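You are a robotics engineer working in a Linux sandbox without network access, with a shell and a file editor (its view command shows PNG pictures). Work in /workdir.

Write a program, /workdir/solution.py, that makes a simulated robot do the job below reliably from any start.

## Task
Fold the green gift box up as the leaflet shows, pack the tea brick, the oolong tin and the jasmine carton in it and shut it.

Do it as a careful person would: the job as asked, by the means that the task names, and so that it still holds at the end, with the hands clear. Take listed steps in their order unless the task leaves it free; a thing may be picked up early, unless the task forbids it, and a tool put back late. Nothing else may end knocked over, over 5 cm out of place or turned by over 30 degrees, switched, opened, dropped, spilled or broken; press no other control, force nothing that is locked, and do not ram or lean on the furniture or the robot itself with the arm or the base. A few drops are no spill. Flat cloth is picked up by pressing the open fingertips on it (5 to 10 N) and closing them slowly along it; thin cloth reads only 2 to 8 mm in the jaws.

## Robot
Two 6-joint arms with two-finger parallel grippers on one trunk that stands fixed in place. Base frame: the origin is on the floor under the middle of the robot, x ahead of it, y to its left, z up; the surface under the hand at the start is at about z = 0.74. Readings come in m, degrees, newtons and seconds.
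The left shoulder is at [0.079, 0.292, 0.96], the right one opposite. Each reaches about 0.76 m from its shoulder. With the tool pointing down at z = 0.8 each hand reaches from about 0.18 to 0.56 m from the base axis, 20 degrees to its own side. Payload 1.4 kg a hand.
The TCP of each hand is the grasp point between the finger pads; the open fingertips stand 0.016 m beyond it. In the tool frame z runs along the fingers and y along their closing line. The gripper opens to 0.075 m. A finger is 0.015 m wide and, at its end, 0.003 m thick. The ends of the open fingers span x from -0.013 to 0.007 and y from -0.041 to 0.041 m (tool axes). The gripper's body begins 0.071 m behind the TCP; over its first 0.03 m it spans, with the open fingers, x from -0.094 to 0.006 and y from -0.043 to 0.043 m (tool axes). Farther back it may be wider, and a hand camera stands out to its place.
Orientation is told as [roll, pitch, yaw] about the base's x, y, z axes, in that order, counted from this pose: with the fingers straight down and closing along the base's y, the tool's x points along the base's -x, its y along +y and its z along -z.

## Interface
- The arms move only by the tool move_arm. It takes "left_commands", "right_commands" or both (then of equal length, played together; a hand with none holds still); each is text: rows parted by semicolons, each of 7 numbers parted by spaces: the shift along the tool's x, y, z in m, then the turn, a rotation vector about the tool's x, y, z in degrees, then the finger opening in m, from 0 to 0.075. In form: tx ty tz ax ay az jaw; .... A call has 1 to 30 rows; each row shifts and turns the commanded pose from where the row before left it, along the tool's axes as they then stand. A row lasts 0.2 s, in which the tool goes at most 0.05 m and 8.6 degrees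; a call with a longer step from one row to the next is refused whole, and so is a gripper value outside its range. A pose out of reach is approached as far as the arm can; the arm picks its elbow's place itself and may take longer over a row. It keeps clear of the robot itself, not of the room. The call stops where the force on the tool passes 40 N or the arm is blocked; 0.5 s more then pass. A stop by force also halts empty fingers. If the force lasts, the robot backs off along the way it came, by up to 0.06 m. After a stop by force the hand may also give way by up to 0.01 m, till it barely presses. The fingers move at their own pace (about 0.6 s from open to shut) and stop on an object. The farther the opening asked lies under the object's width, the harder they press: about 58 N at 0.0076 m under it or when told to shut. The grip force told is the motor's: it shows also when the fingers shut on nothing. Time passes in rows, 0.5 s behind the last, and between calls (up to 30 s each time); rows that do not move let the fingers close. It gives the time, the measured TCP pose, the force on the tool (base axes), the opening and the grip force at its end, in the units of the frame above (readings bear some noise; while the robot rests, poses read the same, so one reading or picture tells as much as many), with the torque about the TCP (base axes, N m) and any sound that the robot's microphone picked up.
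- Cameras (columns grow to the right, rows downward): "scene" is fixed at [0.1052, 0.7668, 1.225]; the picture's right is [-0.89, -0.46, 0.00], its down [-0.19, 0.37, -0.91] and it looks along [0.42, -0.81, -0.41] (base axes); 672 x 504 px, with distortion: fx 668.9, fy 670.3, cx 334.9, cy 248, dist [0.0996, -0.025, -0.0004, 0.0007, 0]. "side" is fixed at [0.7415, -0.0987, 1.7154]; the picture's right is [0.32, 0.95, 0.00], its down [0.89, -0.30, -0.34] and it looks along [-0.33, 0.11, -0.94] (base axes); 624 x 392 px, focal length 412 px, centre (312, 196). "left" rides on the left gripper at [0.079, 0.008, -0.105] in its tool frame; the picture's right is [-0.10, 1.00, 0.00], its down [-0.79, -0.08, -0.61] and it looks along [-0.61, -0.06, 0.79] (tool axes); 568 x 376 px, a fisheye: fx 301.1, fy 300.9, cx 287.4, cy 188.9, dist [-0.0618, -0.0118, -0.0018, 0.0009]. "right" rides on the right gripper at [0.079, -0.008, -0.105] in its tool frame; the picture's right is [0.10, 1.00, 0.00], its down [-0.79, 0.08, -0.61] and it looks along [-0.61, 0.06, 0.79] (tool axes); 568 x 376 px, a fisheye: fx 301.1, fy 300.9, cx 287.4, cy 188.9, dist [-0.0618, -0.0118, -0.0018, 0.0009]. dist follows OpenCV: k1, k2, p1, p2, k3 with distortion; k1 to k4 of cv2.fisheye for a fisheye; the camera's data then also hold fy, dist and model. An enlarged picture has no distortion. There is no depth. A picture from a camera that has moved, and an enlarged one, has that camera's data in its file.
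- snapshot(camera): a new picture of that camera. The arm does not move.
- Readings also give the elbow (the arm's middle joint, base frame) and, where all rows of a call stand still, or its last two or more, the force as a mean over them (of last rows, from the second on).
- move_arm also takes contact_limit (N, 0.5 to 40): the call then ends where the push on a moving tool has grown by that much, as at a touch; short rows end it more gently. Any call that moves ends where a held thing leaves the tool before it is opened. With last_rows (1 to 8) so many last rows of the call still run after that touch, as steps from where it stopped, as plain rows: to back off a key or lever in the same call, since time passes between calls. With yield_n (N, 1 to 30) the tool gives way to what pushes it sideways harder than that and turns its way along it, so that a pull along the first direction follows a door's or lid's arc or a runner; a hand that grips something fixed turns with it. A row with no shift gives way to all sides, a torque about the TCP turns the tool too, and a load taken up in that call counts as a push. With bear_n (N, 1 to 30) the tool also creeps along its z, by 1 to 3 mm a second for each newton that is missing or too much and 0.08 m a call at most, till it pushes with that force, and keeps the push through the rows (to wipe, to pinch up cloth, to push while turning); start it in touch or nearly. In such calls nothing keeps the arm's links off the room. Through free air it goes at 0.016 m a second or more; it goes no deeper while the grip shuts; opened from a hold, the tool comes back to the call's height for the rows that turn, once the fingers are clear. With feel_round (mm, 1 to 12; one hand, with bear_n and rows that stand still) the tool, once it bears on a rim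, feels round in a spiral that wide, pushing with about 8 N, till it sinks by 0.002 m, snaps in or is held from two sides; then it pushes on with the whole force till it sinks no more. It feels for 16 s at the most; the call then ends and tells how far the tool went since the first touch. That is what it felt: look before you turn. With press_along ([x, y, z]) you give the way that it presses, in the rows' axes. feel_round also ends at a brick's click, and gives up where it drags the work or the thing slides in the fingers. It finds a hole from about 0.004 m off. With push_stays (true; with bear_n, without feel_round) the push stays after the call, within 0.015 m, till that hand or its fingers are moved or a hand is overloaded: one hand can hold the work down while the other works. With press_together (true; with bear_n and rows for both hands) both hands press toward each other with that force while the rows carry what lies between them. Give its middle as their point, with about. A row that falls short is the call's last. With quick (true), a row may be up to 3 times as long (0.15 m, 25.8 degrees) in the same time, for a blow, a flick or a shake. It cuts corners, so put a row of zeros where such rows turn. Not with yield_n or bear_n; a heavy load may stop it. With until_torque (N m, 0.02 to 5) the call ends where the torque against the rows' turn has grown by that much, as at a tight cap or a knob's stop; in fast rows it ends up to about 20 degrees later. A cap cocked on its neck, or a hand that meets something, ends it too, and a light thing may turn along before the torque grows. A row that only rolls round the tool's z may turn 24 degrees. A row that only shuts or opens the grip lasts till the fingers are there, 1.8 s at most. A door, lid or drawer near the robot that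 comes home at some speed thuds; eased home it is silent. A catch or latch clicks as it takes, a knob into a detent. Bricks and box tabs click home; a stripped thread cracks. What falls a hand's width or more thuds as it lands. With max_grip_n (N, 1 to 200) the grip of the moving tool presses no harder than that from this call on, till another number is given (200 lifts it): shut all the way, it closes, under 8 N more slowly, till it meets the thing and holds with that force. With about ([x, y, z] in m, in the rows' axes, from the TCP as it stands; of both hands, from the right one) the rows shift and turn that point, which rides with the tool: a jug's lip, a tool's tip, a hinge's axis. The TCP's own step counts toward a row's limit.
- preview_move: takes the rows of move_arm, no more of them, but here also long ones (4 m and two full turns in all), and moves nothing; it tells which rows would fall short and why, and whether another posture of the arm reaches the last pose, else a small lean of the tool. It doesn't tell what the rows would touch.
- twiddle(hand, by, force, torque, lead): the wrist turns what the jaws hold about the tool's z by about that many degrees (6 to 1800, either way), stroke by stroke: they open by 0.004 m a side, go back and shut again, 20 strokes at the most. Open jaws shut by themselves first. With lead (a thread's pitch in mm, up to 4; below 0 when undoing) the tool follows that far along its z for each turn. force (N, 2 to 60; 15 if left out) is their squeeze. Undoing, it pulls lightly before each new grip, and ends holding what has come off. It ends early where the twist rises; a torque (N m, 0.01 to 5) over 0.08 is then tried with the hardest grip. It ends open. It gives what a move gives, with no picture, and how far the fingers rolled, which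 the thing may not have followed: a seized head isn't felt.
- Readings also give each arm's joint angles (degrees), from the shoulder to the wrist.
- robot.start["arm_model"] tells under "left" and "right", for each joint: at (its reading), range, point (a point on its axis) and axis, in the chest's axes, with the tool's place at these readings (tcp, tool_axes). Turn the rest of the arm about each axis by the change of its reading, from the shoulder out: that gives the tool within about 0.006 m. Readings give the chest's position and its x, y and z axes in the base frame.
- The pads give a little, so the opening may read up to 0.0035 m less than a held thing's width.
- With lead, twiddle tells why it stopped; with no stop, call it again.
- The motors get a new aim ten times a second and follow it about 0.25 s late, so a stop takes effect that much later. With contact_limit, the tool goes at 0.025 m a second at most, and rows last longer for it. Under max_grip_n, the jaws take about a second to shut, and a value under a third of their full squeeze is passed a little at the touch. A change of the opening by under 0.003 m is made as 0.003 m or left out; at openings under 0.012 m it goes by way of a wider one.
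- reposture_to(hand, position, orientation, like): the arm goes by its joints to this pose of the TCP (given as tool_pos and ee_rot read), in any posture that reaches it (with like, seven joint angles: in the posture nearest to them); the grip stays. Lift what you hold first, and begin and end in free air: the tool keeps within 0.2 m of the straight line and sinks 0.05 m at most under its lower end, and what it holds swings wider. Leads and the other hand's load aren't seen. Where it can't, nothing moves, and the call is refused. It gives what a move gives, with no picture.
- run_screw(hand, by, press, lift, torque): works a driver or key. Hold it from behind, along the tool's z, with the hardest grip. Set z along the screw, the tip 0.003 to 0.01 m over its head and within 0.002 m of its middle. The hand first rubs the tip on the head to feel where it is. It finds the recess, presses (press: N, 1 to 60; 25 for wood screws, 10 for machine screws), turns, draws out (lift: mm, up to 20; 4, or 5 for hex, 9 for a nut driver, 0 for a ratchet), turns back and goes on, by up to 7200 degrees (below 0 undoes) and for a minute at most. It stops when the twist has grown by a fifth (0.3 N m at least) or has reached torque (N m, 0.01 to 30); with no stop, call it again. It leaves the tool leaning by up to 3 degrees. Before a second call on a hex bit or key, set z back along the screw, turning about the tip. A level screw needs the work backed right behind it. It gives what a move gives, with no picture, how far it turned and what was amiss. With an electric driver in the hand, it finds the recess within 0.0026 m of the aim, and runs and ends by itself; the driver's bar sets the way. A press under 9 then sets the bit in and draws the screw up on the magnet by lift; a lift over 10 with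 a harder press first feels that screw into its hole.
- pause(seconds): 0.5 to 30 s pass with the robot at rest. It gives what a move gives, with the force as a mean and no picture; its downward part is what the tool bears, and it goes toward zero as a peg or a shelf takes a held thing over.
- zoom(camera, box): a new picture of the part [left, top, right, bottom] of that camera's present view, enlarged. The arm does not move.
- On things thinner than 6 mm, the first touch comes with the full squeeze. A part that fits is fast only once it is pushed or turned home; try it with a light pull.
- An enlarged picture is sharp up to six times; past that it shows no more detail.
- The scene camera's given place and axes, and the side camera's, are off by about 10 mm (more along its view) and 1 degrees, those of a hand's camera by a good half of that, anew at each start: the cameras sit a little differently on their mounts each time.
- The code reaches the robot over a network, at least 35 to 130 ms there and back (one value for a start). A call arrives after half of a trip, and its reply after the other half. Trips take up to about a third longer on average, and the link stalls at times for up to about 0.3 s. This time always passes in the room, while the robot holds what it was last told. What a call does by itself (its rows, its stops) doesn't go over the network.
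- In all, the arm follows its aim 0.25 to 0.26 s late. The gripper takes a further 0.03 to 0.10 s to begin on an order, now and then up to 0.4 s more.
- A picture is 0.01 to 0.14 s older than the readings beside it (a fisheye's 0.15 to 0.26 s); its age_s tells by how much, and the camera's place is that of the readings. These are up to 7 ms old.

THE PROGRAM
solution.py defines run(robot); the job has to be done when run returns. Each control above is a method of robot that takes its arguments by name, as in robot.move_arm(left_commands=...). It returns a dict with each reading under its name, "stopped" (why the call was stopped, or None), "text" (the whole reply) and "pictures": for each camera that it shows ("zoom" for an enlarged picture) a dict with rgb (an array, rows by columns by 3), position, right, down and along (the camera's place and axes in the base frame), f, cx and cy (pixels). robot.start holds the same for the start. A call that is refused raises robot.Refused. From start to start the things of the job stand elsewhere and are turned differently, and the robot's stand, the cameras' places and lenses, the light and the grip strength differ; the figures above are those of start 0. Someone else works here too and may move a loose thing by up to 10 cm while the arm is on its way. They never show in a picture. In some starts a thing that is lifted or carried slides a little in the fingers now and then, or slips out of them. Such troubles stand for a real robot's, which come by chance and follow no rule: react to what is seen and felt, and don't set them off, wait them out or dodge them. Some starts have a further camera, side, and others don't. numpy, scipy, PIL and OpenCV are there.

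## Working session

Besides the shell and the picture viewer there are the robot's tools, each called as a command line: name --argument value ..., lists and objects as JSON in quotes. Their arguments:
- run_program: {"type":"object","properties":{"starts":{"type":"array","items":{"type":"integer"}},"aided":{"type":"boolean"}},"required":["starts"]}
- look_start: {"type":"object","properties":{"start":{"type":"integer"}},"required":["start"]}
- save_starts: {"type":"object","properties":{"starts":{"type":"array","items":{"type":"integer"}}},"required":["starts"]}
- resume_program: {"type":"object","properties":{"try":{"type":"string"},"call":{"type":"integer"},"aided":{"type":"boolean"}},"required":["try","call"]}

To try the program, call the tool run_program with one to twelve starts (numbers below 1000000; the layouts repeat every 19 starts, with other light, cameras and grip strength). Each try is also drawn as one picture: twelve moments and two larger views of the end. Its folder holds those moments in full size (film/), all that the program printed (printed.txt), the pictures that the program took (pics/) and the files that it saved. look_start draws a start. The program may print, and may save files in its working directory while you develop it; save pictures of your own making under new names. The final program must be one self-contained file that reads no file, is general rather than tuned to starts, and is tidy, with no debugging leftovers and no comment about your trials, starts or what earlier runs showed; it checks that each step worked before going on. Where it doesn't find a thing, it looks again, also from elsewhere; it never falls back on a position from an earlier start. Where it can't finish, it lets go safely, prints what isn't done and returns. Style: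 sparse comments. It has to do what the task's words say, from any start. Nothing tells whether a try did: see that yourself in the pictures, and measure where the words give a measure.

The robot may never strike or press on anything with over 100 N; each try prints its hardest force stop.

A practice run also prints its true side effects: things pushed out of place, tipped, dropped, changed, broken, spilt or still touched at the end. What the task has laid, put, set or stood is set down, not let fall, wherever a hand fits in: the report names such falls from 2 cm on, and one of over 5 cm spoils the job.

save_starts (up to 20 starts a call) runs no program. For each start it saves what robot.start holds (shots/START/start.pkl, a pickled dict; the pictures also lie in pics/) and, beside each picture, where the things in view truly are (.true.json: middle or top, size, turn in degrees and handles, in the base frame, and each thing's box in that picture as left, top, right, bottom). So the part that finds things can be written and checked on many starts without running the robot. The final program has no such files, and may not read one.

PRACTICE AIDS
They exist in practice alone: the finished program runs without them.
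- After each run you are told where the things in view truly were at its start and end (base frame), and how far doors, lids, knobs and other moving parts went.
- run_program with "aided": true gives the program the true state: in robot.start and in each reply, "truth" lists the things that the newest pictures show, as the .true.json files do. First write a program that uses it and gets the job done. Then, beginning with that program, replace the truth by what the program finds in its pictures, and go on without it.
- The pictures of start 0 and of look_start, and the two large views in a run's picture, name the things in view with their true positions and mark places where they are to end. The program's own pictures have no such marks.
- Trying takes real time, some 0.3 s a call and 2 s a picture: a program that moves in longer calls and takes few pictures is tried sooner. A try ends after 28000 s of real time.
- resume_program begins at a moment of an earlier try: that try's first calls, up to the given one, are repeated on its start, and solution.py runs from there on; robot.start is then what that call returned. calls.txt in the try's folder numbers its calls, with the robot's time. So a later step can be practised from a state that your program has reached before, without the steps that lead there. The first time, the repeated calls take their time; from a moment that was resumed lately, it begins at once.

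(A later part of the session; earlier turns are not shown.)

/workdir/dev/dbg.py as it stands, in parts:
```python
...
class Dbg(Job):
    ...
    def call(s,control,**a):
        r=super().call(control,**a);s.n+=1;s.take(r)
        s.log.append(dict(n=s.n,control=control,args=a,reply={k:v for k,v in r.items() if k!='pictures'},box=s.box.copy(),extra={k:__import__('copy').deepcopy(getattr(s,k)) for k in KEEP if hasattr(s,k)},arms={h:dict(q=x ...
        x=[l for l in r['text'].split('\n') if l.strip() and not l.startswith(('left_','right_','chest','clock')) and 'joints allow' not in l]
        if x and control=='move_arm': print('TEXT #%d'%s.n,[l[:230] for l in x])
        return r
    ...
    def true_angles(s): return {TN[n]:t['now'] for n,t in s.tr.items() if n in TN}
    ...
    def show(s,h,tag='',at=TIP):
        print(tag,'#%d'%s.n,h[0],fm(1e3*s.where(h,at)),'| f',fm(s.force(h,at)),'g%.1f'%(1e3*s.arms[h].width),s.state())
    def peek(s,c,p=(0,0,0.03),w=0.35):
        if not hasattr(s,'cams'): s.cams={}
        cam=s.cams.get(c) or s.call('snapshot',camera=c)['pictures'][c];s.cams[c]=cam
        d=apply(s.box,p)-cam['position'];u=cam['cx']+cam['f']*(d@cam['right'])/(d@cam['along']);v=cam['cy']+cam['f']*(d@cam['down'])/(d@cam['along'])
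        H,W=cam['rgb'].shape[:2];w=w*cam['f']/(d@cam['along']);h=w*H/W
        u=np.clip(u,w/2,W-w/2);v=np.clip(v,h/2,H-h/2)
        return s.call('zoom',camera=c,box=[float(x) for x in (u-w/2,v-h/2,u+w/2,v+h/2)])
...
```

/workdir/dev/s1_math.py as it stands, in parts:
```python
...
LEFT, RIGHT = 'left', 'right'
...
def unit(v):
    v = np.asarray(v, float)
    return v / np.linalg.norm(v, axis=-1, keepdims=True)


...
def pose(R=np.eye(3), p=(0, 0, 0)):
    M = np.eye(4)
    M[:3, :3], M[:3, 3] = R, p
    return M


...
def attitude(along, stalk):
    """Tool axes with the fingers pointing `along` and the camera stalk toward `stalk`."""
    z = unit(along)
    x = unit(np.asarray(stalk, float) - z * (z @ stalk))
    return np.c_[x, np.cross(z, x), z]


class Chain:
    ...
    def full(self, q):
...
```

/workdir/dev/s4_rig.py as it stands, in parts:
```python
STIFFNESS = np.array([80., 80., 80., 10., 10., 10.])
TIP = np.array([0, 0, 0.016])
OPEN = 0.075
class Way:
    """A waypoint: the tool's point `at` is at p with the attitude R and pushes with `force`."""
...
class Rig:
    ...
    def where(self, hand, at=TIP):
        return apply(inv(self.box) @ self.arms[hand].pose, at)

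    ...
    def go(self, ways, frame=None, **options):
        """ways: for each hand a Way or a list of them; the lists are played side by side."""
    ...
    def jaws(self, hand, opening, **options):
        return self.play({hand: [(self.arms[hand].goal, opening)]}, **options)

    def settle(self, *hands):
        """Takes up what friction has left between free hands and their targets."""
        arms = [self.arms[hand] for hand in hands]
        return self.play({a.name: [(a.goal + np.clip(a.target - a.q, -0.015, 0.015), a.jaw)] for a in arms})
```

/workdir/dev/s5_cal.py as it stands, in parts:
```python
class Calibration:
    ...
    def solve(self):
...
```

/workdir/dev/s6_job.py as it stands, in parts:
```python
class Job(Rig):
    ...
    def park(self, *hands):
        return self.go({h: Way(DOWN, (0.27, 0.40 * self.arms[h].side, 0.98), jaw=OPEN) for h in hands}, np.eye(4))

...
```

```bash
cd /workdir/dev; cat dbg.py mk.sh x2.py x4.py x5.py off.py v.py
```

```text
import pickle, time
np.set_printoptions(suppress=True, precision=4, linewidth=200)
CEN={'back wall':(0,.083),'front wall':(0,-.083),'left outer wall':(-.1225,0),'right outer wall':(.1225,0),'left wall top':(-.1548,0),'right wall top':(.1548,0),'left inner wall':(-.1866,0),'right inner wall':(.1866,0),'lid':(0,.1645),'left front ear':(-.1137,-.0817),'right front ear':(.1137,-.0817),'left back ear':(-.1137,.0817),'right back ear':(.1137,.0817)}
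TN={'front wall':'front','back wall':'back','lid':'lid','tuck flap':'tuck'}
for w,s in (('left',-1),('right',1)):
    for a,b in (('front ear','front ear'),('back ear','back ear'),('outer wall','outer'),('wall top','top'),('inner wall','inner'),('lid wing','wing')): TN[w+' '+a]=(b,s)
def short(n): return n if isinstance(n,str) else 'LR'[n[1]>0]+{'front ear':'fe','back ear':'be'}.get(n[0],n[0][:3])
def fm(v,k='%.1f'): return ' '.join(k%x for x in np.ravel(v))
KEEP=['angles','fixed','home','items','reach']
class Dbg(Job):
    def __init__(s,robot):
        s.n=0;s.log=[];s.tr={};s.live={};super().__init__(robot);s.take(robot.start)
    def take(s,r):
        if r.get('truth'):
            s.live={t['name'].replace('green gift box ',''):t for t in r['truth']};s.tr.update(s.live)
    def call(s,control,**a):
        r=super().call(control,**a);s.n+=1;s.take(r)
        s.log.append(dict(n=s.n,control=control,args=a,reply={k:v for k,v in r.items() if k!='pictures'},box=s.box.copy(),extra={k:__import__('copy').deepcopy(getattr(s,k)) for k in KEEP if hasattr(s,k)},arms={h:dict(q=x.q,goal=x.goal,target=x.target,offset=x.offset,mount=x.mount,jaw=x.jaw,width=x.width) for h,x in s.arms.items()}))
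        x=[l for l in r['text'].split('\n') if l.strip() and not l.startswith(('left_','right_','chest','clock')) and 'joints allow' not in l]
        if x and control=='move_arm': print('TEXT #%d'%s.n,[l[:230] for l in x])
        return r
    def true_box(s):
        b=s.tr['green gift box'];return flat_pose(*b['centre'][:2],b['yaw'])
    def true_angles(s): return {TN[n]:t['now'] for n,t in s.tr.items() if n in TN}
    def state(s):
        o='';b=s.live.get('green gift box')
        if b:
            d=apply(inv(s.box),b['centre'])-[0,0,HALF];y=wrap(b['yaw']-yaw_of(s.box))
            if np.abs(d).max()>0.0015 or abs(y)>1 or b['tilt']>0: o='BOX %s y%.0f t%.0f '%(fm(d*1e3,'%.0f'),y,b['tilt'])
        return o+' '.join('%s=%.0f'%(short(TN[n]),t['now']) for n,t in sorted(s.live.items()) if n in TN and abs(t['now'])>1.5)
    def show(s,h,tag='',at=TIP):
        print(tag,'#%d'%s.n,h[0],fm(1e3*s.where(h,at)),'| f',fm(s.force(h,at)),'g%.1f'%(1e3*s.arms[h].width),s.state())
    def peek(s,c,p=(0,0,0.03),w=0.35):
        if not hasattr(s,'cams'): s.cams={}
        cam=s.cams.get(c) or s.call('snapshot',camera=c)['pictures'][c];s.cams[c]=cam
        d=apply(s.box,p)-cam['position'];u=cam['cx']+cam['f']*(d@cam['right'])/(d@cam['along']);v=cam['cy']+cam['f']*(d@cam['down'])/(d@cam['along'])
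        H,W=cam['rgb'].shape[:2];w=w*cam['f']/(d@cam['along']);h=w*H/W
        u=np.clip(u,w/2,W-w/2);v=np.clip(v,h/2,H-h/2)
        return s.call('zoom',camera=c,box=[float(x) for x in (u-w/2,v-h/2,u+w/2,v+h/2)])
    def save(s): pickle.dump(dict(log=s.log,model=s.robot.start.get('arm_model')),open('log.pkl','wb'))
RESUME=None
class Proxy:
    def __init__(s,r,start): s._r=r;s.start=start
    def __getattr__(s,k): return getattr(s._r,k)
def run(robot):
    if RESUME: robot=Proxy(robot,{**RESUME['reply'],**robot.start,'arm_model':RESUME['model'],'chest position':[0,0,0.96]})
    b=Dbg(robot)
    if RESUME:
        e=RESUME['e'];b.n=e['n'];b.box=e['box'];b.__dict__.update(e.get('extra',{}))
        for h,a in b.arms.items(): a.__dict__.update({k:v for k,v in e['arms'][h].items() if k not in ('q','width')})
    try: main(b)
    except GiveUp as e: print('GIVEUP',e)
    finally: b.save()
#!/bin/bash
# mk.sh FILE [RUN CALL]
cd /workdir/dev; cat s[0-9]*_*.py dbg.py $1 > ../solution.py
if [ -n "$2" ]; then python3 - $2 $3 >> ../solution.py <<'P'
import sys,glob,pickle,base64,zlib
L=pickle.load(open(glob.glob('/workdir/runs/%03d_*'%int(sys.argv[1]))[0]+'/log.pkl','rb'));n=int(sys.argv[2])
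e=[x for x in L['log'] if x['n']==n][0];r={}
for x in L['log']:
    if x['n']<=n: r.update(x['reply'])
r.pop('truth',None)
print('RESUME=pickle.loads(__import__("zlib").decompress(__import__("base64").b64decode(%r)))'%base64.b64encode(zlib.compress(pickle.dumps(dict(e=e,reply=r,model=L['model'])))).decode())
P
fi
python3 -c "import ast;ast.parse(open('../solution.py').read())"
def rep(b,t):
    T_=b.true_box();print(t,'#%d'%b.n,'est',fm(b.box[:3,3]*1e3),'%.1f'%yaw_of(b.box),'true',fm(T_[:2,3]*1e3),'%.0f'%yaw_of(T_),'misfit',fm(b.calibration.misfit))
def main(b):
    b.park(LEFT,RIGHT)
    B,score=find_blank([b.shoot('scene')])
    b.calibration.moved(B);b.calibrate(3);rep(b,'first')
    goal=flat_pose(0.38,0.0,180)
    for i in range(4):
        if np.linalg.norm((b.box-goal)[:2,3])<0.012 and abs(wrap(yaw_of(b.box)-180))<4: break
        b.slide_blank(goal);rep(b,'slid')
        b.park(LEFT,RIGHT);b.calibrate(1);rep(b,'seen')
    b.calibrate(7);rep(b,'cal')
    print('STATE',dict(box=b.box.round(5).tolist(),**{h:np.r_[a.offset,a.mount].round(5).tolist() for h,a in b.arms.items()}))
def lean(d,t,stalk):
    t=np.radians(t);return attitude(np.sin(t)*unit(d)-np.cos(t)*Z,stalk)
def lower(R,d,jaw=OPEN): return TIP-Y*np.sign(R[:,1]@d)*jaw/2
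X0=.03
def pinch(a,N,jaw=None,I=-.041,dz=0,w=None):
    u=np.radians(a);E=np.array([X0,-.054-.0575*np.cos(u),.0575*np.sin(u)]);P=np.array([X0,I,.003]);d=E-P
    R=lean(-Y,np.degrees(np.arctan2(d[2],-d[1])),X)
    return Way(R,P+dz*Z,-N*Z,jaw,lower(R,-Y,w or np.linalg.norm(d)))
def main(b):
    b.call('snapshot',camera='scene')
    for J,N in ((10,15),(20,22),(30,30)):
        b.go({LEFT:[pinch(0,0,OPEN,dz=.06,w=OPEN),pinch(0,0,OPEN,dz=.005,w=OPEN)]});b.settle(LEFT);b.show(LEFT,'over',pinch(0,0,w=OPEN).at)
        b.go({LEFT:pinch(0,N,w=OPEN)},step=.01);b.show(LEFT,'down',pinch(0,0,w=OPEN).at)
        b.jaws(LEFT,0.04,max_grip_n=J,hold=4);b.show(LEFT,'shut',pinch(0,0,w=b.arms[LEFT].width).at)
        for a in (4,8,12,18,25,35,45,55):
            b.go({LEFT:pinch(a,N)},step=.005,turn=3);b.show(LEFT,'%d tilt %.1f'%(a,np.degrees(np.arcsin((b.box[:3,:3].T@b.arms[LEFT].pose[:3,2])[1]))),pinch(0,0,w=b.arms[LEFT].width).at)
            if b.arms[LEFT].width<.05: break
        b.peek('scene',(0,-.06,.02),.2)
        b.jaws(LEFT,OPEN,hold=2);b.show(LEFT,'open')
        b.go({LEFT:[pinch(a,0,OPEN),pinch(a,0,OPEN,dz=.06)]});b.show(LEFT,'out')
        if b.true_angles()['front']>8: break
exec_=None
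def lean(d,t,stalk):
    t=np.radians(t);return attitude(np.sin(t)*unit(d)-np.cos(t)*Z,stalk)
X0=.03
def g(a,r=0.040,jaw=None,f=0,tilt=None):
    t=np.radians(a);e=np.array([0,-np.cos(t),np.sin(t)])
    return Way(lean(Y,90-(tilt or a),X),np.array([X0,-0.054,0.0015])+r*e,[0,0,-f],jaw,(0,0,0))
def main(b):
    b.call('snapshot',camera='scene')
    b.jaws(LEFT,OPEN,hold=2);b.show(LEFT,'open')
    b.go({LEFT:[Way(lean(-Y,25,X),(X0,-.08,.03)),Way(lean(-Y,20,X),(X0,-.09,.09))]});b.show(LEFT,'out')
    a0=b.true_angles()['front']
    b.go({LEFT:[g(45,.12,.05),g(a0,.08,tilt=45),g(a0,tilt=45)]});b.show(LEFT,'at')
    b.go({LEFT:g(a0+8,tilt=45,jaw=0,f=3)},hold=3,max_grip_n=40);b.show(LEFT,'grip')
    for a1 in (45,60,75,90,100,110,120,'wait',70,50,110):
        w=a1=='wait';a1=120 if w else a1
        if a1!=45:
            a0=b.true_angles()['front']
            b.go({LEFT:g(a0,tilt=max(a0,45))},step=0.01);b.go({LEFT:g(a0,jaw=0,tilt=max(a0,45))},hold=3)
            b.go({LEFT:[g(a,f=3,tilt=max(a,45)) for a in np.linspace(a0,a1,5)[1:]]},step=0.01)
        else: b.go({LEFT:g(45,f=3)})
        a=b.arms[LEFT];J=a.chain.full(a.q)[1];wr=np.linalg.solve(J.T,STIFFNESS*(a.goal-a.q));R=b.box[:3,:3].T
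        tq=R@wr[3:]+np.cross(b.where(LEFT,(0,0,0))-(X0,-.054,0),R@wr[:3])
        b.show(LEFT,'%d M%.2f'%(a1,tq[0]),(0,0,0))
        if w: b.call('pause',seconds=30);b.show(LEFT,'held')
        b.go({LEFT:g(a1,jaw=0.06)},hold=3);b.show(LEFT,'  free')
    b.peek('scene')
    b.call('pause',seconds=30);b.show(LEFT)
# offline: solution parts + collision model
import glob,pickle,json,os,sys
for f in sorted(glob.glob('/workdir/dev/s[0-9]*_*.py')): exec(open(f).read())
exec(open('/workdir/dev/dbg.py').read())
from scipy.spatial import cKDTree,ConvexHull
from mont import mont
def load(f):
    p=json.load(open(f[:-4]+'.json'));p['rgb']=cv2.imread(f)[...,::-1].copy();return p
def rundir(n=None):
    return sorted(glob.glob('/workdir/runs/*'),key=lambda s:int(os.path.basename(s).split('_')[0]))[-1] if n is None else glob.glob(f'/workdir/runs/{n:03d}_*')[0]
def pics(n,kind=''): return sorted(glob.glob(rundir(n)+f'/pics/*{kind}.png'),key=lambda s:int(os.path.basename(s).split('_')[0]))
def getlog(n=None): return pickle.load(open(rundir(n)+'/log.pkl','rb'))
def start(i): return pickle.load(open(f'/workdir/shots/{i}/start.pkl','rb'))
def hullpts(V,d=0.005):
    V=np.array(V,float);H=ConvexHull(V);out=[]
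    for s in H.simplices:
        a,b,c=V[s];n=int(max(np.linalg.norm(b-a),np.linalg.norm(c-a),np.linalg.norm(c-b))/d)+1
        out+=[a+(b-a)*i/n+(c-a)*j/n for i in range(n+1) for j in range(n+1-i)]
    out=np.array(out);_,k=np.unique(np.round(out/(d*0.5)).astype(int),axis=0,return_index=True)
    return np.r_[out[k],V]
def cyl(a,b,r,d=0.008):
    a,b=np.array(a,float),np.array(b,float);z=unit(b-a);x=unit(np.cross(z,[.3,.5,.8]));y=np.cross(z,x);t=np.arange(0,6.283,d/r)
    ring=np.outer(np.cos(t),x)+np.outer(np.sin(t),y)
    return np.concatenate([p+ring*r for p in np.linspace(a,b,int(np.linalg.norm(b-a)/d)+2)]+[p+ring[::2]*r*k for p in (a,b) for k in (.3,.65)])
def box3(x,y,z): return [(a,b,c) for a in x for b in y for c in z]
TH=lambda z:np.interp(16-z,[0,26,60,71],[2.4,6.5,21,22])
def fing(poly): return hullpts([(x/1e3,y/1e3,z/1e3) for x,z in poly for y in (0,TH(z))],0.003)
FING=np.r_[fing([(5.5,16),(-6,16),(-38,-10),(6,-10)]),fing([(6,-10),(-38,-10),(-60,-27),(-60,-55),(7,-55)]),fing([(-60,-27),(-94,-39),(-94,-55),(-60,-55)])]
BODY=np.r_[hullpts(box3((-.094,.006),(-.043,.043),(-.055,-.082)),.007),cyl((-.044,0,-.082),(-.044,0,-.195),.029),cyl((-.02,0,-.118),(.08,0,-.118),.005,.005),
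   hullpts(np.array(box3((-.012,.012),(-.012,.012),(-.012,.012)))@rot(Y,38).T+(.087,0,-.116),.006)]
def handpts(M,jaw): return apply(M,np.r_[FING+(0,jaw/2,0),FING*(1,-1,1)-(0,jaw/2,0),BODY])
def armpts(ch,q,jaw):
    M,J,P=ch.full(q);A=J[3:].T;c=apply(M,(-.044,0,-.165));up=unit(P[3]-c);f=unit(P[3]-P[2]);n=np.cross(f,A[3]);
    return np.r_[handpts(M,jaw),cyl(c+A[4]*np.sign(A[4]@(P[4]-c))*0.028,c+A[4]*np.sign(A[4]@(P[4]-c))*0.068,.031),cyl(c+unit(P[4]-c)*.045,P[3]+unit(P[4]-c)*.02,.025),
        cyl(P[3]-A[3]*.036,P[3]+A[3]*.036,.032),cyl(P[2]+n*.045,P[3],.033,.012),cyl(P[1],P[2],.04,.015)]
def paneldist(P,ang):
    "P in box frame -> {panel: signed distance}"
    F=panel_frames(ang);out={}
    for n,(_,_,_,poly) in PANELS.items():
        Q=apply(inv(F[n]),P);dz=np.abs(Q[:,2]-HALF)-HALF;k=dz<0.03
        if not k.any(): continue
        Q=Q[k,:2];a=poly.astype(float);e=np.roll(a,-1,0)-a;t=np.clip(((Q[:,None]-a)*e).sum(2)/(e*e).sum(1),0,1)
        d=np.linalg.norm(Q[:,None]-a-t[...,None]*e,axis=2).min(1)
        y0,y1=a[:,1],(a+e)[:,1];cr=((y0>Q[:,1:])!=(y1>Q[:,1:]))&(Q[:,:1]<a[:,0]+e[:,0]*(Q[:,1:]-y0)/np.where(e[:,1]==0,1,e[:,1]))
        d=np.where(cr.sum(1)%2==1,-d,d);z=dz[k]
        out[n]=np.where((d<0)&(z<0),np.maximum(d,z),np.hypot(np.maximum(d,0),np.maximum(z,0))).min()
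    return out
def trunkdist(P):
    d=np.maximum(np.abs(P-(0.06,0,0.875))-(0.09,0.37,0.025),0);return np.linalg.norm(d,axis=1).min()
S8=start(8);ARMS={h:Arm(h,S8) for h in (LEFT,RIGHT)}
def check(B,ways,ang={},tag='',near=0.006,quiet=False):
    pts={};o=[];res={}
    for h,w in ways.items():
        a=ARMS[h];q,miss=a.chain.ik(B@w.pose,a.target)
        if miss>1e-3: q,miss=a.chain.ik(B@w.pose,a.chain.rest)
        if miss>1e-3: o.append(f'{h[0]} UNREACH {miss*1e3:.0f} q {fm(np.degrees(q),"%.0f")}');res[h]=None;continue
        a.target=q;P=armpts(a.chain,q,w.jaw or 0);qc=q+a.lead(q,B[:3,:3]@w.force,w.at);pts[h]=np.r_[P,armpts(a.chain,qc,w.jaw or 0)] if w.force.any() else P;mar=np.degrees(np.minimum(qc-a.chain.limits[:,0],a.chain.limits[:,1]-qc))
        nb=len(FING)*2;D=paneldist(apply(inv(B),P[:nb+len(BODY)]),ang);tr=trunkdist(pts[h][np.linalg.norm(pts[h][:,:2]-(.07,.3*a.side),axis=1)>.11]);zb=P[nb:,2].min()-TABLE
        res[h]=dict(q=q,mar=mar,D=D,trunk=tr,zb=zb,zf=P[:nb,2].min()-TABLE)
        o.append(f'{h[0]} q {fm(np.degrees(q),"%.0f")} mar {mar.min():.0f} trunk {tr*1e3:.0f} z {res[h]["zf"]*1e3:.0f}/{zb*1e3:.0f} xmax {P[:,0].max():.2f} '+' '.join(f'{short(n)}:{d*1e3:.0f}' for n,d in D.items() if d<near))
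    if len(pts)==2: res['gap']=cKDTree(pts[LEFT]).query(pts[RIGHT][::3])[0].min();o.append('gap %.0f'%(1e3*res['gap']))
    if not quiet: print(tag,' | '.join(o))
    return res
def draw(B,ways,ang,eye=(-.3,-.35,.3),size=420):
    e=np.array(eye);z=unit(np.array([0,0.02,.05])-e);x=unit(np.cross(z,Z));C=pose(np.c_[x,np.cross(z,x),z],e);im=np.full((size,size,3),235,np.uint8);items=[]
    pr=lambda P:(lambda Q:(Q[:,:2]/Q[:,2:]*size*1.3+size/2,Q[:,2]))(apply(inv(C),P));F=panel_frames(ang)
    for n,(_,_,_,poly) in PANELS.items():
        g=np.stack(np.meshgrid(np.arange(poly[:,0].min(),poly[:,0].max(),.0012),np.arange(poly[:,1].min(),poly[:,1].max(),.0012)),-1).reshape(-1,2)
        d=np.array([cv2.pointPolygonTest(poly,(float(a),float(b)),True) for a,b in g]);g=g[d>=0];d=d[d>=0]
        uv,dep=pr(apply(F[n],np.c_[g,np.full(len(g),HALF)]));sh=90+110*abs(F[n][:3,2]@unit([.3,-.5,.8]))
        items+=[(b,tuple(a.astype(int)),(60,sh,60) if dd>.0012 else (0,40,0)) for a,b,dd in zip(uv,dep,d)]
    for h,w in ways.items():
        a=ARMS[h];q,_=a.chain.ik(B@w.pose,a.target);uv,dep=pr(apply(inv(B),armpts(a.chain,q,w.jaw or 0)))
        items+=[(b,tuple(a.astype(int)),(200,60,60) if h==LEFT else (60,60,200)) for a,b in zip(uv,dep) if b>0.05]
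    for _,p,c in sorted(items,key=lambda t:-t[0]): cv2.circle(im,p,1,c,-1)
    return im
import sys,glob,os
from mont import *
a=sys.argv[1:]
d=sorted(glob.glob('/workdir/runs/*'),key=lambda s:int(os.path.basename(s).split('_')[0]))[-1] if not a or a[0]=='.' else glob.glob(f'/workdir/runs/{int(a[0]):03d}_*')[0]
f=sorted(glob.glob(d+'/pics/*.png'),key=lambda s:int(os.path.basename(s).split('_')[0]))
f=[x for x in f if not os.path.basename(x).startswith('000')]
if len(a)>1: f=eval('f['+a[1]+']') if ':' in a[1] else [x for x in f if int(os.path.basename(x).split('_')[0]) in eval('['+a[1]+']')]
cols=int(a[2]) if len(a)>2 else 3;sc=float(a[3]) if len(a)>3 else 0.7
ims=[(255*(cv2.imread(x)/255.)**0.7).astype(np.uint8) for x in f]
mont(ims,cols,sc,'/workdir/view/a.png',[os.path.basename(x)[:-4] for x in f]);print(d,len(f))
```

View /workdir/start0/pics/000_scene.png

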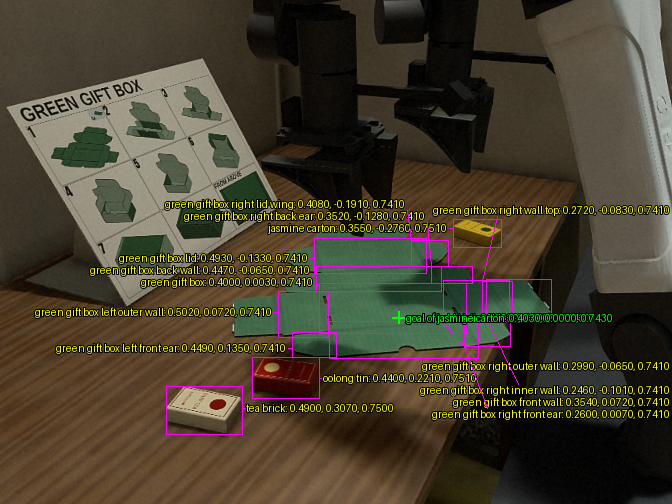

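```bash
cd /workdir; cat runs/019_start1/printed.txt | cut -c1-200 | head -60; ls runs/019_start1 runs/019_start1/pics | head -60; ls view; cat shots/1/pics/*scene.true.json | head -c 5000
```

```text
over #71 l 32.6 -42.4 6.2 | f -0.1 0.5 -1.0 g74.9 BOX -1 -5 1 y1 t0 
down #72 l 33.3 -48.6 -3.8 | f 0.1 0.3 -12.8 g74.9 BOX -1 -5 -0 y1 t0 
shut #73 l 32.9 -55.0 -3.5 | f 0.0 -0.6 -12.8 g57.8 BOX -1 -6 1 y1 t0 
4 tilt -1.8 #74 l 33.5 -54.0 -3.4 | f 0.1 -0.6 -12.5 g57.8 BOX -1 -6 -0 y1 t0 front=4
8 tilt -5.2 #75 l 33.5 -54.0 -3.3 | f -0.1 -0.4 -12.5 g57.8 BOX -1 -6 -0 y1 t0 front=7
12 tilt -8.5 #76 l 33.5 -53.6 -2.8 | f -0.2 -0.3 -12.6 g57.8 BOX -1 -6 -0 y1 t0 front=10
18 tilt -13.3 #77 l 31.3 -60.3 -2.6 | f -0.1 -0.6 -11.5 g40.3 BOX -2 -7 1 y1 t0 
open #80 l 32.7 -93.3 7.6 | f 0.3 -0.2 -13.4 g74.5 BOX -2 -7 1 y1 t0 
out #81 l 30.4 -79.0 66.4 | f 0.0 0.5 1.9 g74.9 BOX -1 -3 1 y1 t0 
over #83 l 30.1 -41.0 7.3 | f 0.1 0.4 -0.8 g74.9 BOX -1 -3 1 y1 t0 
down #84 l 33.1 -48.6 -4.4 | f 0.2 -0.1 -19.5 g74.9 BOX -1 -3 -0 y1 t0 
shut #85 l 32.8 -52.2 -4.6 | f -0.0 -1.1 -19.2 g61.2 BOX -1 -5 -0 y1 t0 
4 tilt -1.9 #86 l 32.9 -54.2 -3.8 | f 0.1 -0.8 -19.5 g58.5 BOX -1 -5 -0 y1 t0 front=4
8 tilt -5.3 #87 l 33.5 -55.9 -4.2 | f 0.0 -0.9 -19.1 g55.9 BOX -1 -5 -0 y1 t0 front=7
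12 tilt -8.6 #88 l 34.0 -55.8 -3.7 | f -0.0 -0.8 -19.1 g55.1 BOX -1 -5 -0 y1 t0 front=10
18 tilt -13.2 #89 l 33.8 -55.2 -3.2 | f 0.0 -0.7 -18.8 g54.7 BOX -1 -5 -0 y1 t0 front=15
25 tilt -18.7 #90 l 33.7 -54.8 -3.0 | f -0.2 -0.5 -18.7 g54.7 BOX -1 -5 -0 y1 t0 front=20
35 tilt -27.5 #91 l 33.9 -54.2 -2.2 | f -0.5 0.1 -18.9 g54.0 BOX -1 -5 -0 y1 t0 front=30
GIVEUP the left hand cannot reach a pose that it needs
runs/019_start1:
calls.txt
film
film.png
log.pkl
pics
printed.txt
solution.py

runs/019_start1/pics:
089_scene.json
089_scene.png
099_scene.json
099_scene.png
100_zoom.json
100_zoom.png
a.png
leaf.png
maps.png
rect.png
scenes.png
sides.png
{"time_s": 0.0, "things": [{"name": "green gift box", "centre": [0.416, -0.169, 0.741], "size": [0.186, 0.108, 0.003], "yaw": 175.0, "tilt": 0, "foot_top_z": [0.74, 0.743], "box": [361, 285, 511, 327]}, {"name": "tea brick", "centre": [0.422, 0.198, 0.75], "size": [0.04, 0.07, 0.02], "yaw": -94.0, "tilt": 0, "foot_top_z": [0.74, 0.76], "box": [248, 373, 326, 420]}, {"name": "green gift box inside", "top": [0.415, -0.173, 0.743], "size": [0.142, 0.081], "yaw": 175.0}, {"name": "oolong tin", "centre": [0.396, 0.279, 0.751], "size": [0.04, 0.07, 0.022], "yaw": -149.0, "tilt": 0, "foot_top_z": [0.74, 0.762], "box": [229, 407, 284, 470]}, {"name": "jasmine carton", "centre": [0.462, -0.5, 0.751], "size": [0.04, 0.07, 0.022], "yaw": 97.0, "tilt": 0, "foot_top_z": [0.74, 0.762], "box": [460, 240, 502, 258]}, {"name": "green gift box right back ear", "centre": [0.296, -0.241, 0.741], "handles": [[0.278, -0.236, 0.741]], "moves": "turns", "axis": [0.08, 1.0, 0.0], "pivot": [0.319, -0.245, 0.741], "now": 0.0, "shut_open": [90.0, 0.0], "box": [511, 295, 555, 311]}, {"name": "green gift box right outer wall", "centre": [0.294, -0.159, 0.741],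 "moves": "turns", "axis": [0.08, 1.0, 0.0], "pivot": [0.323, -0.161, 0.741], "now": -0.0, "shut_open": [90.0, 0.0], "box": [481, 305, 555, 337]}, {"name": "green gift box back wall", "centre": [0.409, -0.252, 0.741], "moves": "turns", "axis": [-1.0, 0.08, 0.0], "pivot": [0.411, -0.223, 0.741], "now": -0.0, "shut_open": [90.0, 0.0], "box": [401, 277, 524, 305]}, {"name": "green gift box right lid wing", "centre": [0.299, -0.325, 0.741], "handles": [[0.278, -0.334, 0.741]], "moves": "turns", "axis": [0.08, 1.0, 0.0], "pivot": [0.32, -0.324, 0.741], "now": 0.0, "shut_open": [90.0, 0.0], "box": [521, 280, 570, 296]}, {"name": "green gift box right wall top", "centre": [0.261, -0.156, 0.741], "moves": "turns", "axis": [0.08, 1.0, 0.0], "pivot": [0.265, -0.156, 0.741], "now": 0.0, "shut_open": [90.0, 0.0], "box": [524, 313, 557, 337]}, {"name": "green gift box right inner wall", "centre": [0.23, -0.153, 0.741], "handles": [[0.209, -0.152, 0.741]], "moves": "turns", "axis": [0.08, 1.0, 0.0], "pivot": [0.258, -0.156, 0.741], "now": 0.0, "shut_open": [90.0, 0.0], "box": [531, 314, 577, 343]}, {"name": "green gift box lid", "centre": [0.402, -0.333, 0.741], "moves": "turns", "axis": [-1.0, 0.08, 0.0], "pivot": [0.406, -0.281, 0.741], "now": -0.0, "shut_open": [90.0, 0.0], "box": [423, 265, 544, 294]}, {"name": "green gift box right front ear", "centre": [0.309, -0.078, 0.741], "handles": [[0.291, -0.081, 0.741]], "moves": "turns", "axis": [0.08, 1.0, 0.0], "pivot": [0.333, -0.078, 0.741], "now": -0.0, "shut_open": [90.0, 0.0], "box": [459, 326, 514, 345]}, {"name": "green gift box front wall", "centre": [0.423, -0.087, 0.741], "moves": "turns", "axis": [1.0, -0.08, 0.0], "pivot": [0.42, -0.115, 0.741], "now": 0.0, "shut_open": [90.0, 0.0], "box": [340, 303, 478, 341]}, {"name": "green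 gift box tuck flap", "centre": [0.395, -0.41, 0.741], "handles": [[0.394, -0.428, 0.741]], "moves": "turns", "axis": [-1.0, 0.08, 0.0], "pivot": [0.398, -0.385, 0.741], "now": -0.0, "shut_open": [90.0, 0.0], "box": [454, 260, 548, 278]}, {"name": "green gift box left back ear", "centre": [0.522, -0.26, 0.741], "handles": [[0.541, -0.258, 0.741]], "moves": "turns", "axis": [-0.08, -1.0, 0.0], "pivot": [0.498, -0.26, 0.741], "now": 0.0, "shut_open": [90.0, 0.0], "box": [377, 275, 416, 286]}]}
```

View /workdir/view/leaf.png

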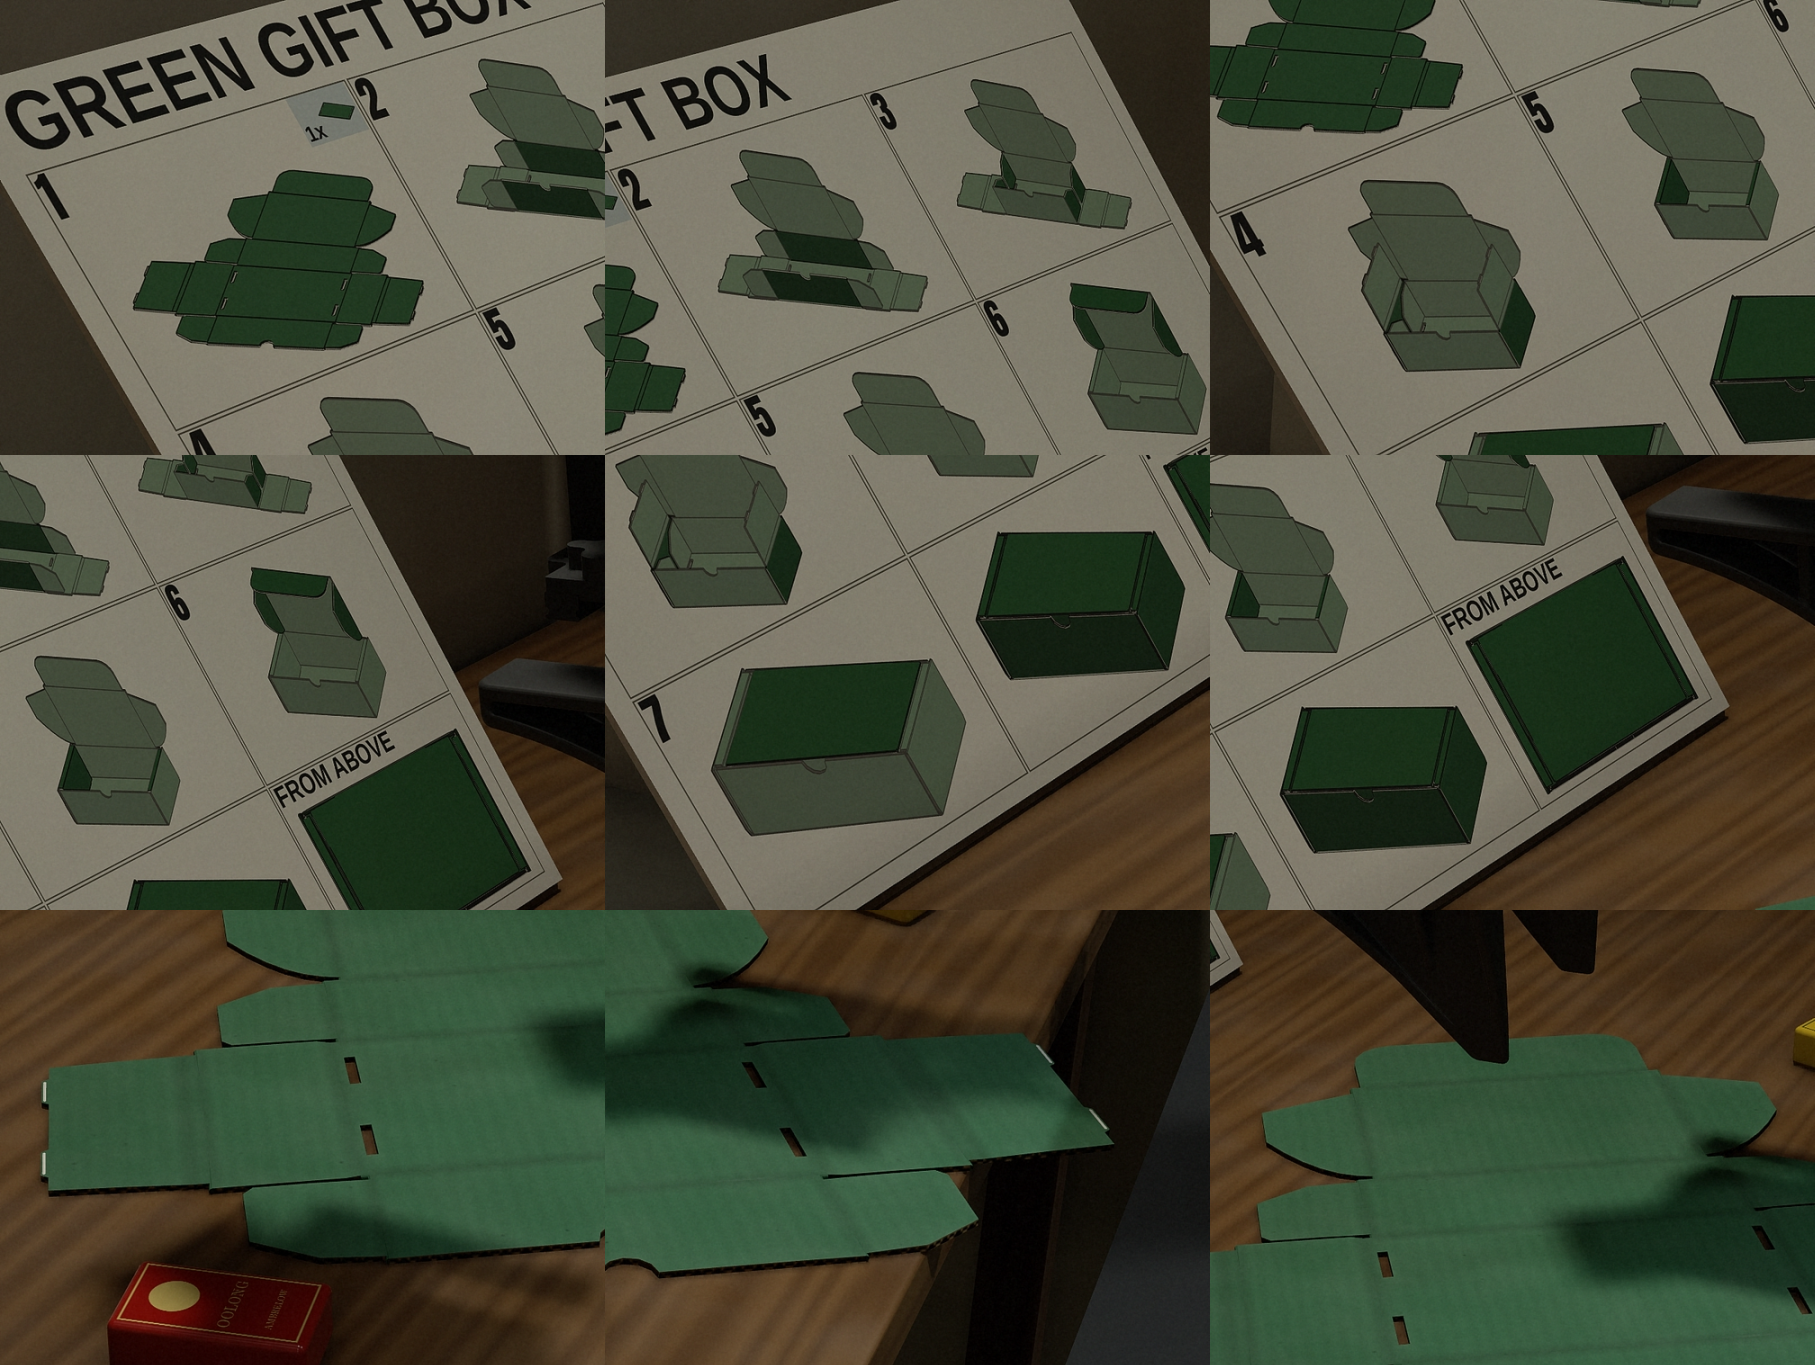

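View /workdir/runs/019_start1/pics/100_zoom.png

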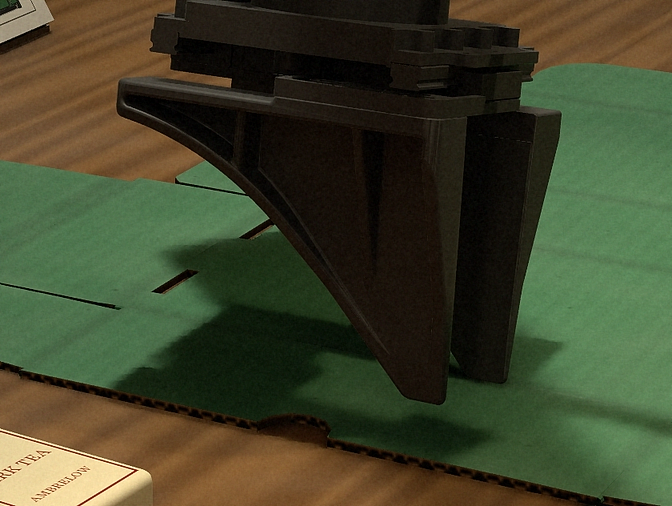

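```bash
cd /workdir/dev; cat > x6.py <<'E'
def lean(d,t,stalk):
    t=np.radians(t);return attitude(np.sin(t)*unit(d)-np.cos(t)*Z,stalk)
def lower(R,d,jaw=OPEN): return TIP-Y*np.sign(R[:,1]@d)*jaw/2
X0=.03
def pinch(a,N,jaw=None,I=-.041,dz=0,w=None):
    u=np.radians(a);E=np.array([X0,-.054-.0575*np.cos(u),.0575*np.sin(u)]);P=np.array([X0,I,.003]);d=E-P
    R=lean(-Y,np.degrees(np.arctan2(d[2],-d[1])),X)
    return Way(R,P+dz*Z,-N*Z,jaw,lower(R,-Y,w or np.linalg.norm(d)))
def g(a,r=0.040,jaw=None,f=0,tilt=None):
    t=np.radians(a);e=np.array([0,-np.cos(t),np.sin(t)])
    return Way(lean(Y,90-(tilt or a),X),np.array([X0,-0.057,0.0015])+r*e,[0,0,-f],jaw,(0,0,0))
def main(b):
    b.call('snapshot',camera='scene')
    H=RIGHT;J,N=20,22
    b.go({H:[pinch(0,0,OPEN,dz=.1,w=OPEN),pinch(0,0,OPEN,dz=.005,w=OPEN)]});b.settle(H);b.show(H,'over',pinch(0,0,w=OPEN).at)
    b.go({H:pinch(0,N,w=OPEN)},step=.01);b.show(H,'down',pinch(0,0,w=OPEN).at)
    b.jaws(H,0.04,max_grip_n=J,hold=4);b.show(H,'shut',pinch(0,0,w=b.arms[H].width).at)
    for a in (12,25,35,45,55,62,70):
        try: b.go({H:pinch(a,N)},step=.005,turn=3)
        except GiveUp: break
        b.show(H,'%d tilt %.1f'%(a,np.degrees(np.arcsin((b.box[:3,:3].T@b.arms[H].pose[:3,2])[1]))),pinch(0,0,w=b.arms[H].width).at);last=a
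    b.peek('scene',(0,-.06,.02),.2)
    b.jaws(H,OPEN,hold=2);b.show(H,'open')
    b.go({H:[pinch(last,0,OPEN),pinch(last,0,OPEN,dz=.06)]});b.show(H,'out');b.park(H)
    a0=b.true_angles()['front'];H=LEFT
    b.go({H:[g(50,.14,.04),g(a0,.08,tilt=max(a0,50)),g(a0,.045,tilt=max(a0,50))]});b.show(H,'at')
    for a1 in (60,75,90,100,110,120,'wait',70,50,110):
        w=a1=='wait';a1=120 if w else a1
        a0=b.true_angles()['front']
        b.go({H:g(a0,tilt=max(a0,50))},step=0.01);b.go({H:g(a0,jaw=0,tilt=max(a0,50))},hold=3,max_grip_n=40)
        b.go({H:[g(a,f=3,tilt=max(a,50)) for a in np.linspace(a0,a1,5)[1:]]},step=0.01)
        a=b.arms[H];J=a.chain.full(a.q)[1];wr=np.linalg.solve(J.T,STIFFNESS*(a.goal-a.q));R=b.box[:3,:3].T
        tq=R@wr[3:]+np.cross(b.where(H,(0,0,0))-(X0,-.054,0),R@wr[:3])
        b.show(H,'%d M%.2f'%(a1,tq[0]),(0,0,0))
        if w: b.call('pause',seconds=30);b.show(H,'held')
        b.go({H:g(a1,jaw=0.06)},hold=3);b.show(H,'  free')
    b.peek('scene')
    b.call('pause',seconds=30);b.show(H)
E
./mk.sh x6.py 18 68
```

```text
(no output)
```

resume_program --try "018_start1" --call 68 --aided true

```text
start 1: the program ran to its end; ended at 332 s after 61 calls; force stops 6, the hardest at 40 N; side effects: none; picture: runs/021_start1/film.png
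truly, at the start (base frame, m): green gift box middle [0.416, -0.169, 0.741], turned 175.0 degrees; tea brick middle [0.422, 0.198, 0.75], turned -94.0 degrees; green gift box inside top [0.415, -0.173, 0.743], turned 175.0 degrees; oolong tin middle [0.396, 0.279, 0.751], turned -149.0 degrees; jasmine carton middle [0.462, -0.5, 0.751], turned 97.0 degrees; green gift box right back ear middle [0.296, -0.241, 0.741], turned to 0.0 degrees (shut 90.0, open 0.0); green gift box right outer wall middle [0.294, -0.159, 0.741], turned to -0.0 degrees (shut 90.0, open 0.0); green gift box back wall middle [0.409, -0.252, 0.741], turned to -0.0 degrees (shut 90.0, open 0.0); green gift box right lid wing middle [0.299, -0.325, 0.741], turned to 0.0 degrees (shut 90.0, open 0.0); green gift box right wall top middle [0.261, -0.156, 0.741], turned to 0.0 degrees (shut 90.0, open 0.0); green gift box right inner wall middle [0.23, -0.153, 0.741], turned to 0.0 degrees (shut 90.0, open 0.0); green gift box lid middle [0.402, -0.333, 0.741], turned to -0.0 degrees (shut 90.0, open 0.0); green gift box right front ear middle [0.309, -0.078, 0.741], turned to -0.0 degrees (shut 90.0, open 0.0); green gift box front wall middle [0.423, -0.087, 0.741], turned to 0.0 degrees (shut 90.0, open 0.0); green gift box tuck flap middle [0.395, -0.41, 0.741], turned to -0.0 degrees (shut 90.0, open 0.0); green gift box left back ear middle [0.522, -0.26, 0.741], turned to 0.0 degrees (shut 90.0, open 0.0)
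truly, at the end (base frame, m): green gift box middle [0.389, -0.034, 0.742], turned -173.0 degrees; tea brick middle [0.422, 0.198, 0.75], turned -94.0 degrees; green gift box inside top [0.389, -0.038, 0.743], turned -173.0 degrees; oolong tin middle [0.396, 0.279, 0.751], turned -149.0 degrees; jasmine carton middle [0.462, -0.5, 0.751], turned 97.0 degrees; green gift box front wall middle [0.378, 0.048, 0.743], turned to 4.2 degrees (shut 90.0, open 0.0); green gift box right front ear middle [0.266, 0.033, 0.743], turned to 0.1 degrees (shut 90.0, open 0.0); green gift box right outer wall middle [0.267, -0.05, 0.742], turned to 0.1 degrees (shut 90.0, open 0.0); green gift box left front ear middle [0.491, 0.061, 0.744], turned to 0.4 degrees (shut 90.0, open 0.0); green gift box right wall top middle [0.235, -0.054, 0.742], turned to -0.0 degrees (shut 90.0, open 0.0); green gift box back wall middle [0.399, -0.117, 0.742], turned to -0.6 degrees (shut 90.0, open 0.0); green gift box left outer wall middle [0.51, -0.019, 0.742], turned to 0.0 degrees (shut 90.0, open 0.0); green gift box right inner wall middle [0.203, -0.057, 0.742], turned to -0.0 degrees (shut 90.0, open 0.0); green gift box right back ear middle [0.286, -0.129, 0.742], turned to 0.1 degrees (shut 90.0, open 0.0); green gift box left wall top middle [0.542, -0.015, 0.742], turned to 0.0 degrees (shut 90.0, open 0.0); green gift box left back ear middle [0.511, -0.101, 0.742], turned to 0.3 degrees (shut 90.0, open 0.0)
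truly, parts that move: green gift box right back ear turns from 90 (shut) to 0 (open) degrees: 0 at the start, 0 to 0.1 on the way, 0.1 at the end; green gift box right outer wall turns from 90 (shut) to 0 (open) degrees: -0 at the start, -0 to 0.3 on the way, 0.1 at the end; green gift box back wall turns from 90 (shut) to 0 (open) degrees: -0 at the start, -0.7 to 0.1 on the way, -0.6 at the end; green gift box right lid wing turns from 90 (shut) to 0 (open) degrees: 0 at the start, 0 to 0.2 on the way, 0.2 at the end; green gift box right wall top turns from 90 (shut) to 0 (open) degrees: 0 at the start, -0.1 to 0 on the way, -0 at the end; green gift box right inner wall turns from 90 (shut) to 0 (open) degrees: 0 at the start, 0 to 0 on the way, -0 at the end; green gift box lid turns from 90 (shut) to 0 (open) degrees: -0 at the start, -0 to -0 on the way, -0 at the end; green gift box right front ear turns from 90 (shut) to 0 (open) degrees: -0 at the start, -0 to 0.1 on the way, 0.1 at the end
 0.3 0.0 0.3 g0.0 BOX -6 21 1 y7 t0 front=4
TEXT #102 ['stops so far: 6, the hardest at 40 N']
  free #102 l 29.9 -54.9 19.5 | f 0.1 0.4 2.3 g59.7 BOX -6 21 1 y7 t0 front=4
TEXT #103 ['stops so far: 6, the hardest at 40 N']
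TEXT #104 ['stops so far: 6, the hardest at 40 N']
TEXT #105 ['stops so far: 6, the hardest at 40 N']
110 M-0.07 #105 l 27.3 -42.9 29.4 | f 0.3 0.3 0.4 g0.0 BOX -5 23 1 y7 t0 front=4
TEXT #106 ['stops so far: 6, the hardest at 40 N']
  free #106 l 30.2 -51.0 17.8 | f -0.0 0.8 2.2 g59.7 BOX -5 23 1 y7 t0 front=4
TEXT #107 ['stops so far: 6, the hardest at 40 N']
TEXT #108 ['stops so far: 6, the hardest at 40 N']
TEXT #109 ['stops so far: 6, the hardest at 40 N']
120 M-0.97 #109 l 27.2 -33.7 23.9 | f 0.3 0.3 0.6 g0.0 BOX -5 23 1 y7 t0 front=4
TEXT #110 ['stops so far: 6, the hardest at 40 N']
  free #110 l 30.0 -47.6 17.2 | f 0.4 0.8 2.1 g60.0 BOX -5 24 1 y7 t0 front=4
TEXT #111 ['stops so far: 6, the hardest at 40 N']
TEXT #112 ['stops so far: 6, the hardest at 40 N']
TEXT #113 ['stops so far: 6, the hardest at 40 N']
120 M-2.43 #113 l 27.8 -34.2 23.8 | f 0.4 0.4 0.7 g0.0 BOX -5 23 1 y7 t0 front=4
held #114 l 27.4 -41.7 9.9 | f 0.4 0.4 0.6 g0.0 BOX -5 23 1 y7 t0 front=4
TEXT #115 ['stops so far: 6, the hardest at 40 N']
  free #115 l 30.8 -47.9 17.7 | f 0.5 0.8 2.1 g60.0 BOX -4 24 1 y7 t0 front=4
TEXT #116 ['stops so far: 6, the hardest at 40 N']
TEXT #117 ['stops so far: 6, the hardest at 40 N']
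TEXT #118 ['stops so far: 6, the hardest at 40 N']
70 M-0.34 #118 l 33.2 -77.2 27.9 | f 0.3 -0.5 2.0 g0.0 BOX -4 24 1 y7 t0 front=4
TEXT #119 ['stops so far: 6, the hardest at 40 N']
  free #119 l 30.6 -67.4 18.5 | f 0.1 -0.4 2.6 g60.4 BOX -4 24 1 y7 t0 front=4
TEXT #120 ['stops so far: 6, the hardest at 40 N']
TEXT #121 ['stops so far: 6, the hardest at 40 N']
TEXT #122 ['stops so far: 6, the hardest at 40 N']
50 M-0.47 #122 l 34.3 -90.4 18.7 | f 0.2 -1.0 1.8 g0.0 BOX -4 24 1 y7 t0 front=4
TEXT #123 ['stops so far: 6, the hardest at 40 N']
  free #123 l 31.5 -74.6 16.6 | f 0.2 -0.4 1.2 g59.7 BOX -4 24 1 y7 t0 front=4
TEXT #124 ['stops so far: 6, the hardest at 40 N']
TEXT #125 ['stops so far: 6, the hardest at 40 N']
TEXT #126 ['stops so far: 6, the hardest at 40 N']
110 M-2.33 #126 l 26.7 -43.7 28.7 | f 0.6 0.3 0.9 g0.0 BOX -4 24 1 y7 t0 front=4
TEXT #127 ['stops so far: 6, the hardest at 40 N']
  free #127 l 29.0 -50.1 18.0 | f 0.1 0.8 2.0 g60.4 BOX -4 24 1 y7 t0 front=4
 #129 l 29.1 -49.7 18.5 | f 0.2 0.7 1.9 g60.4 BOX -4 24 1 y7 t0 front=4
```

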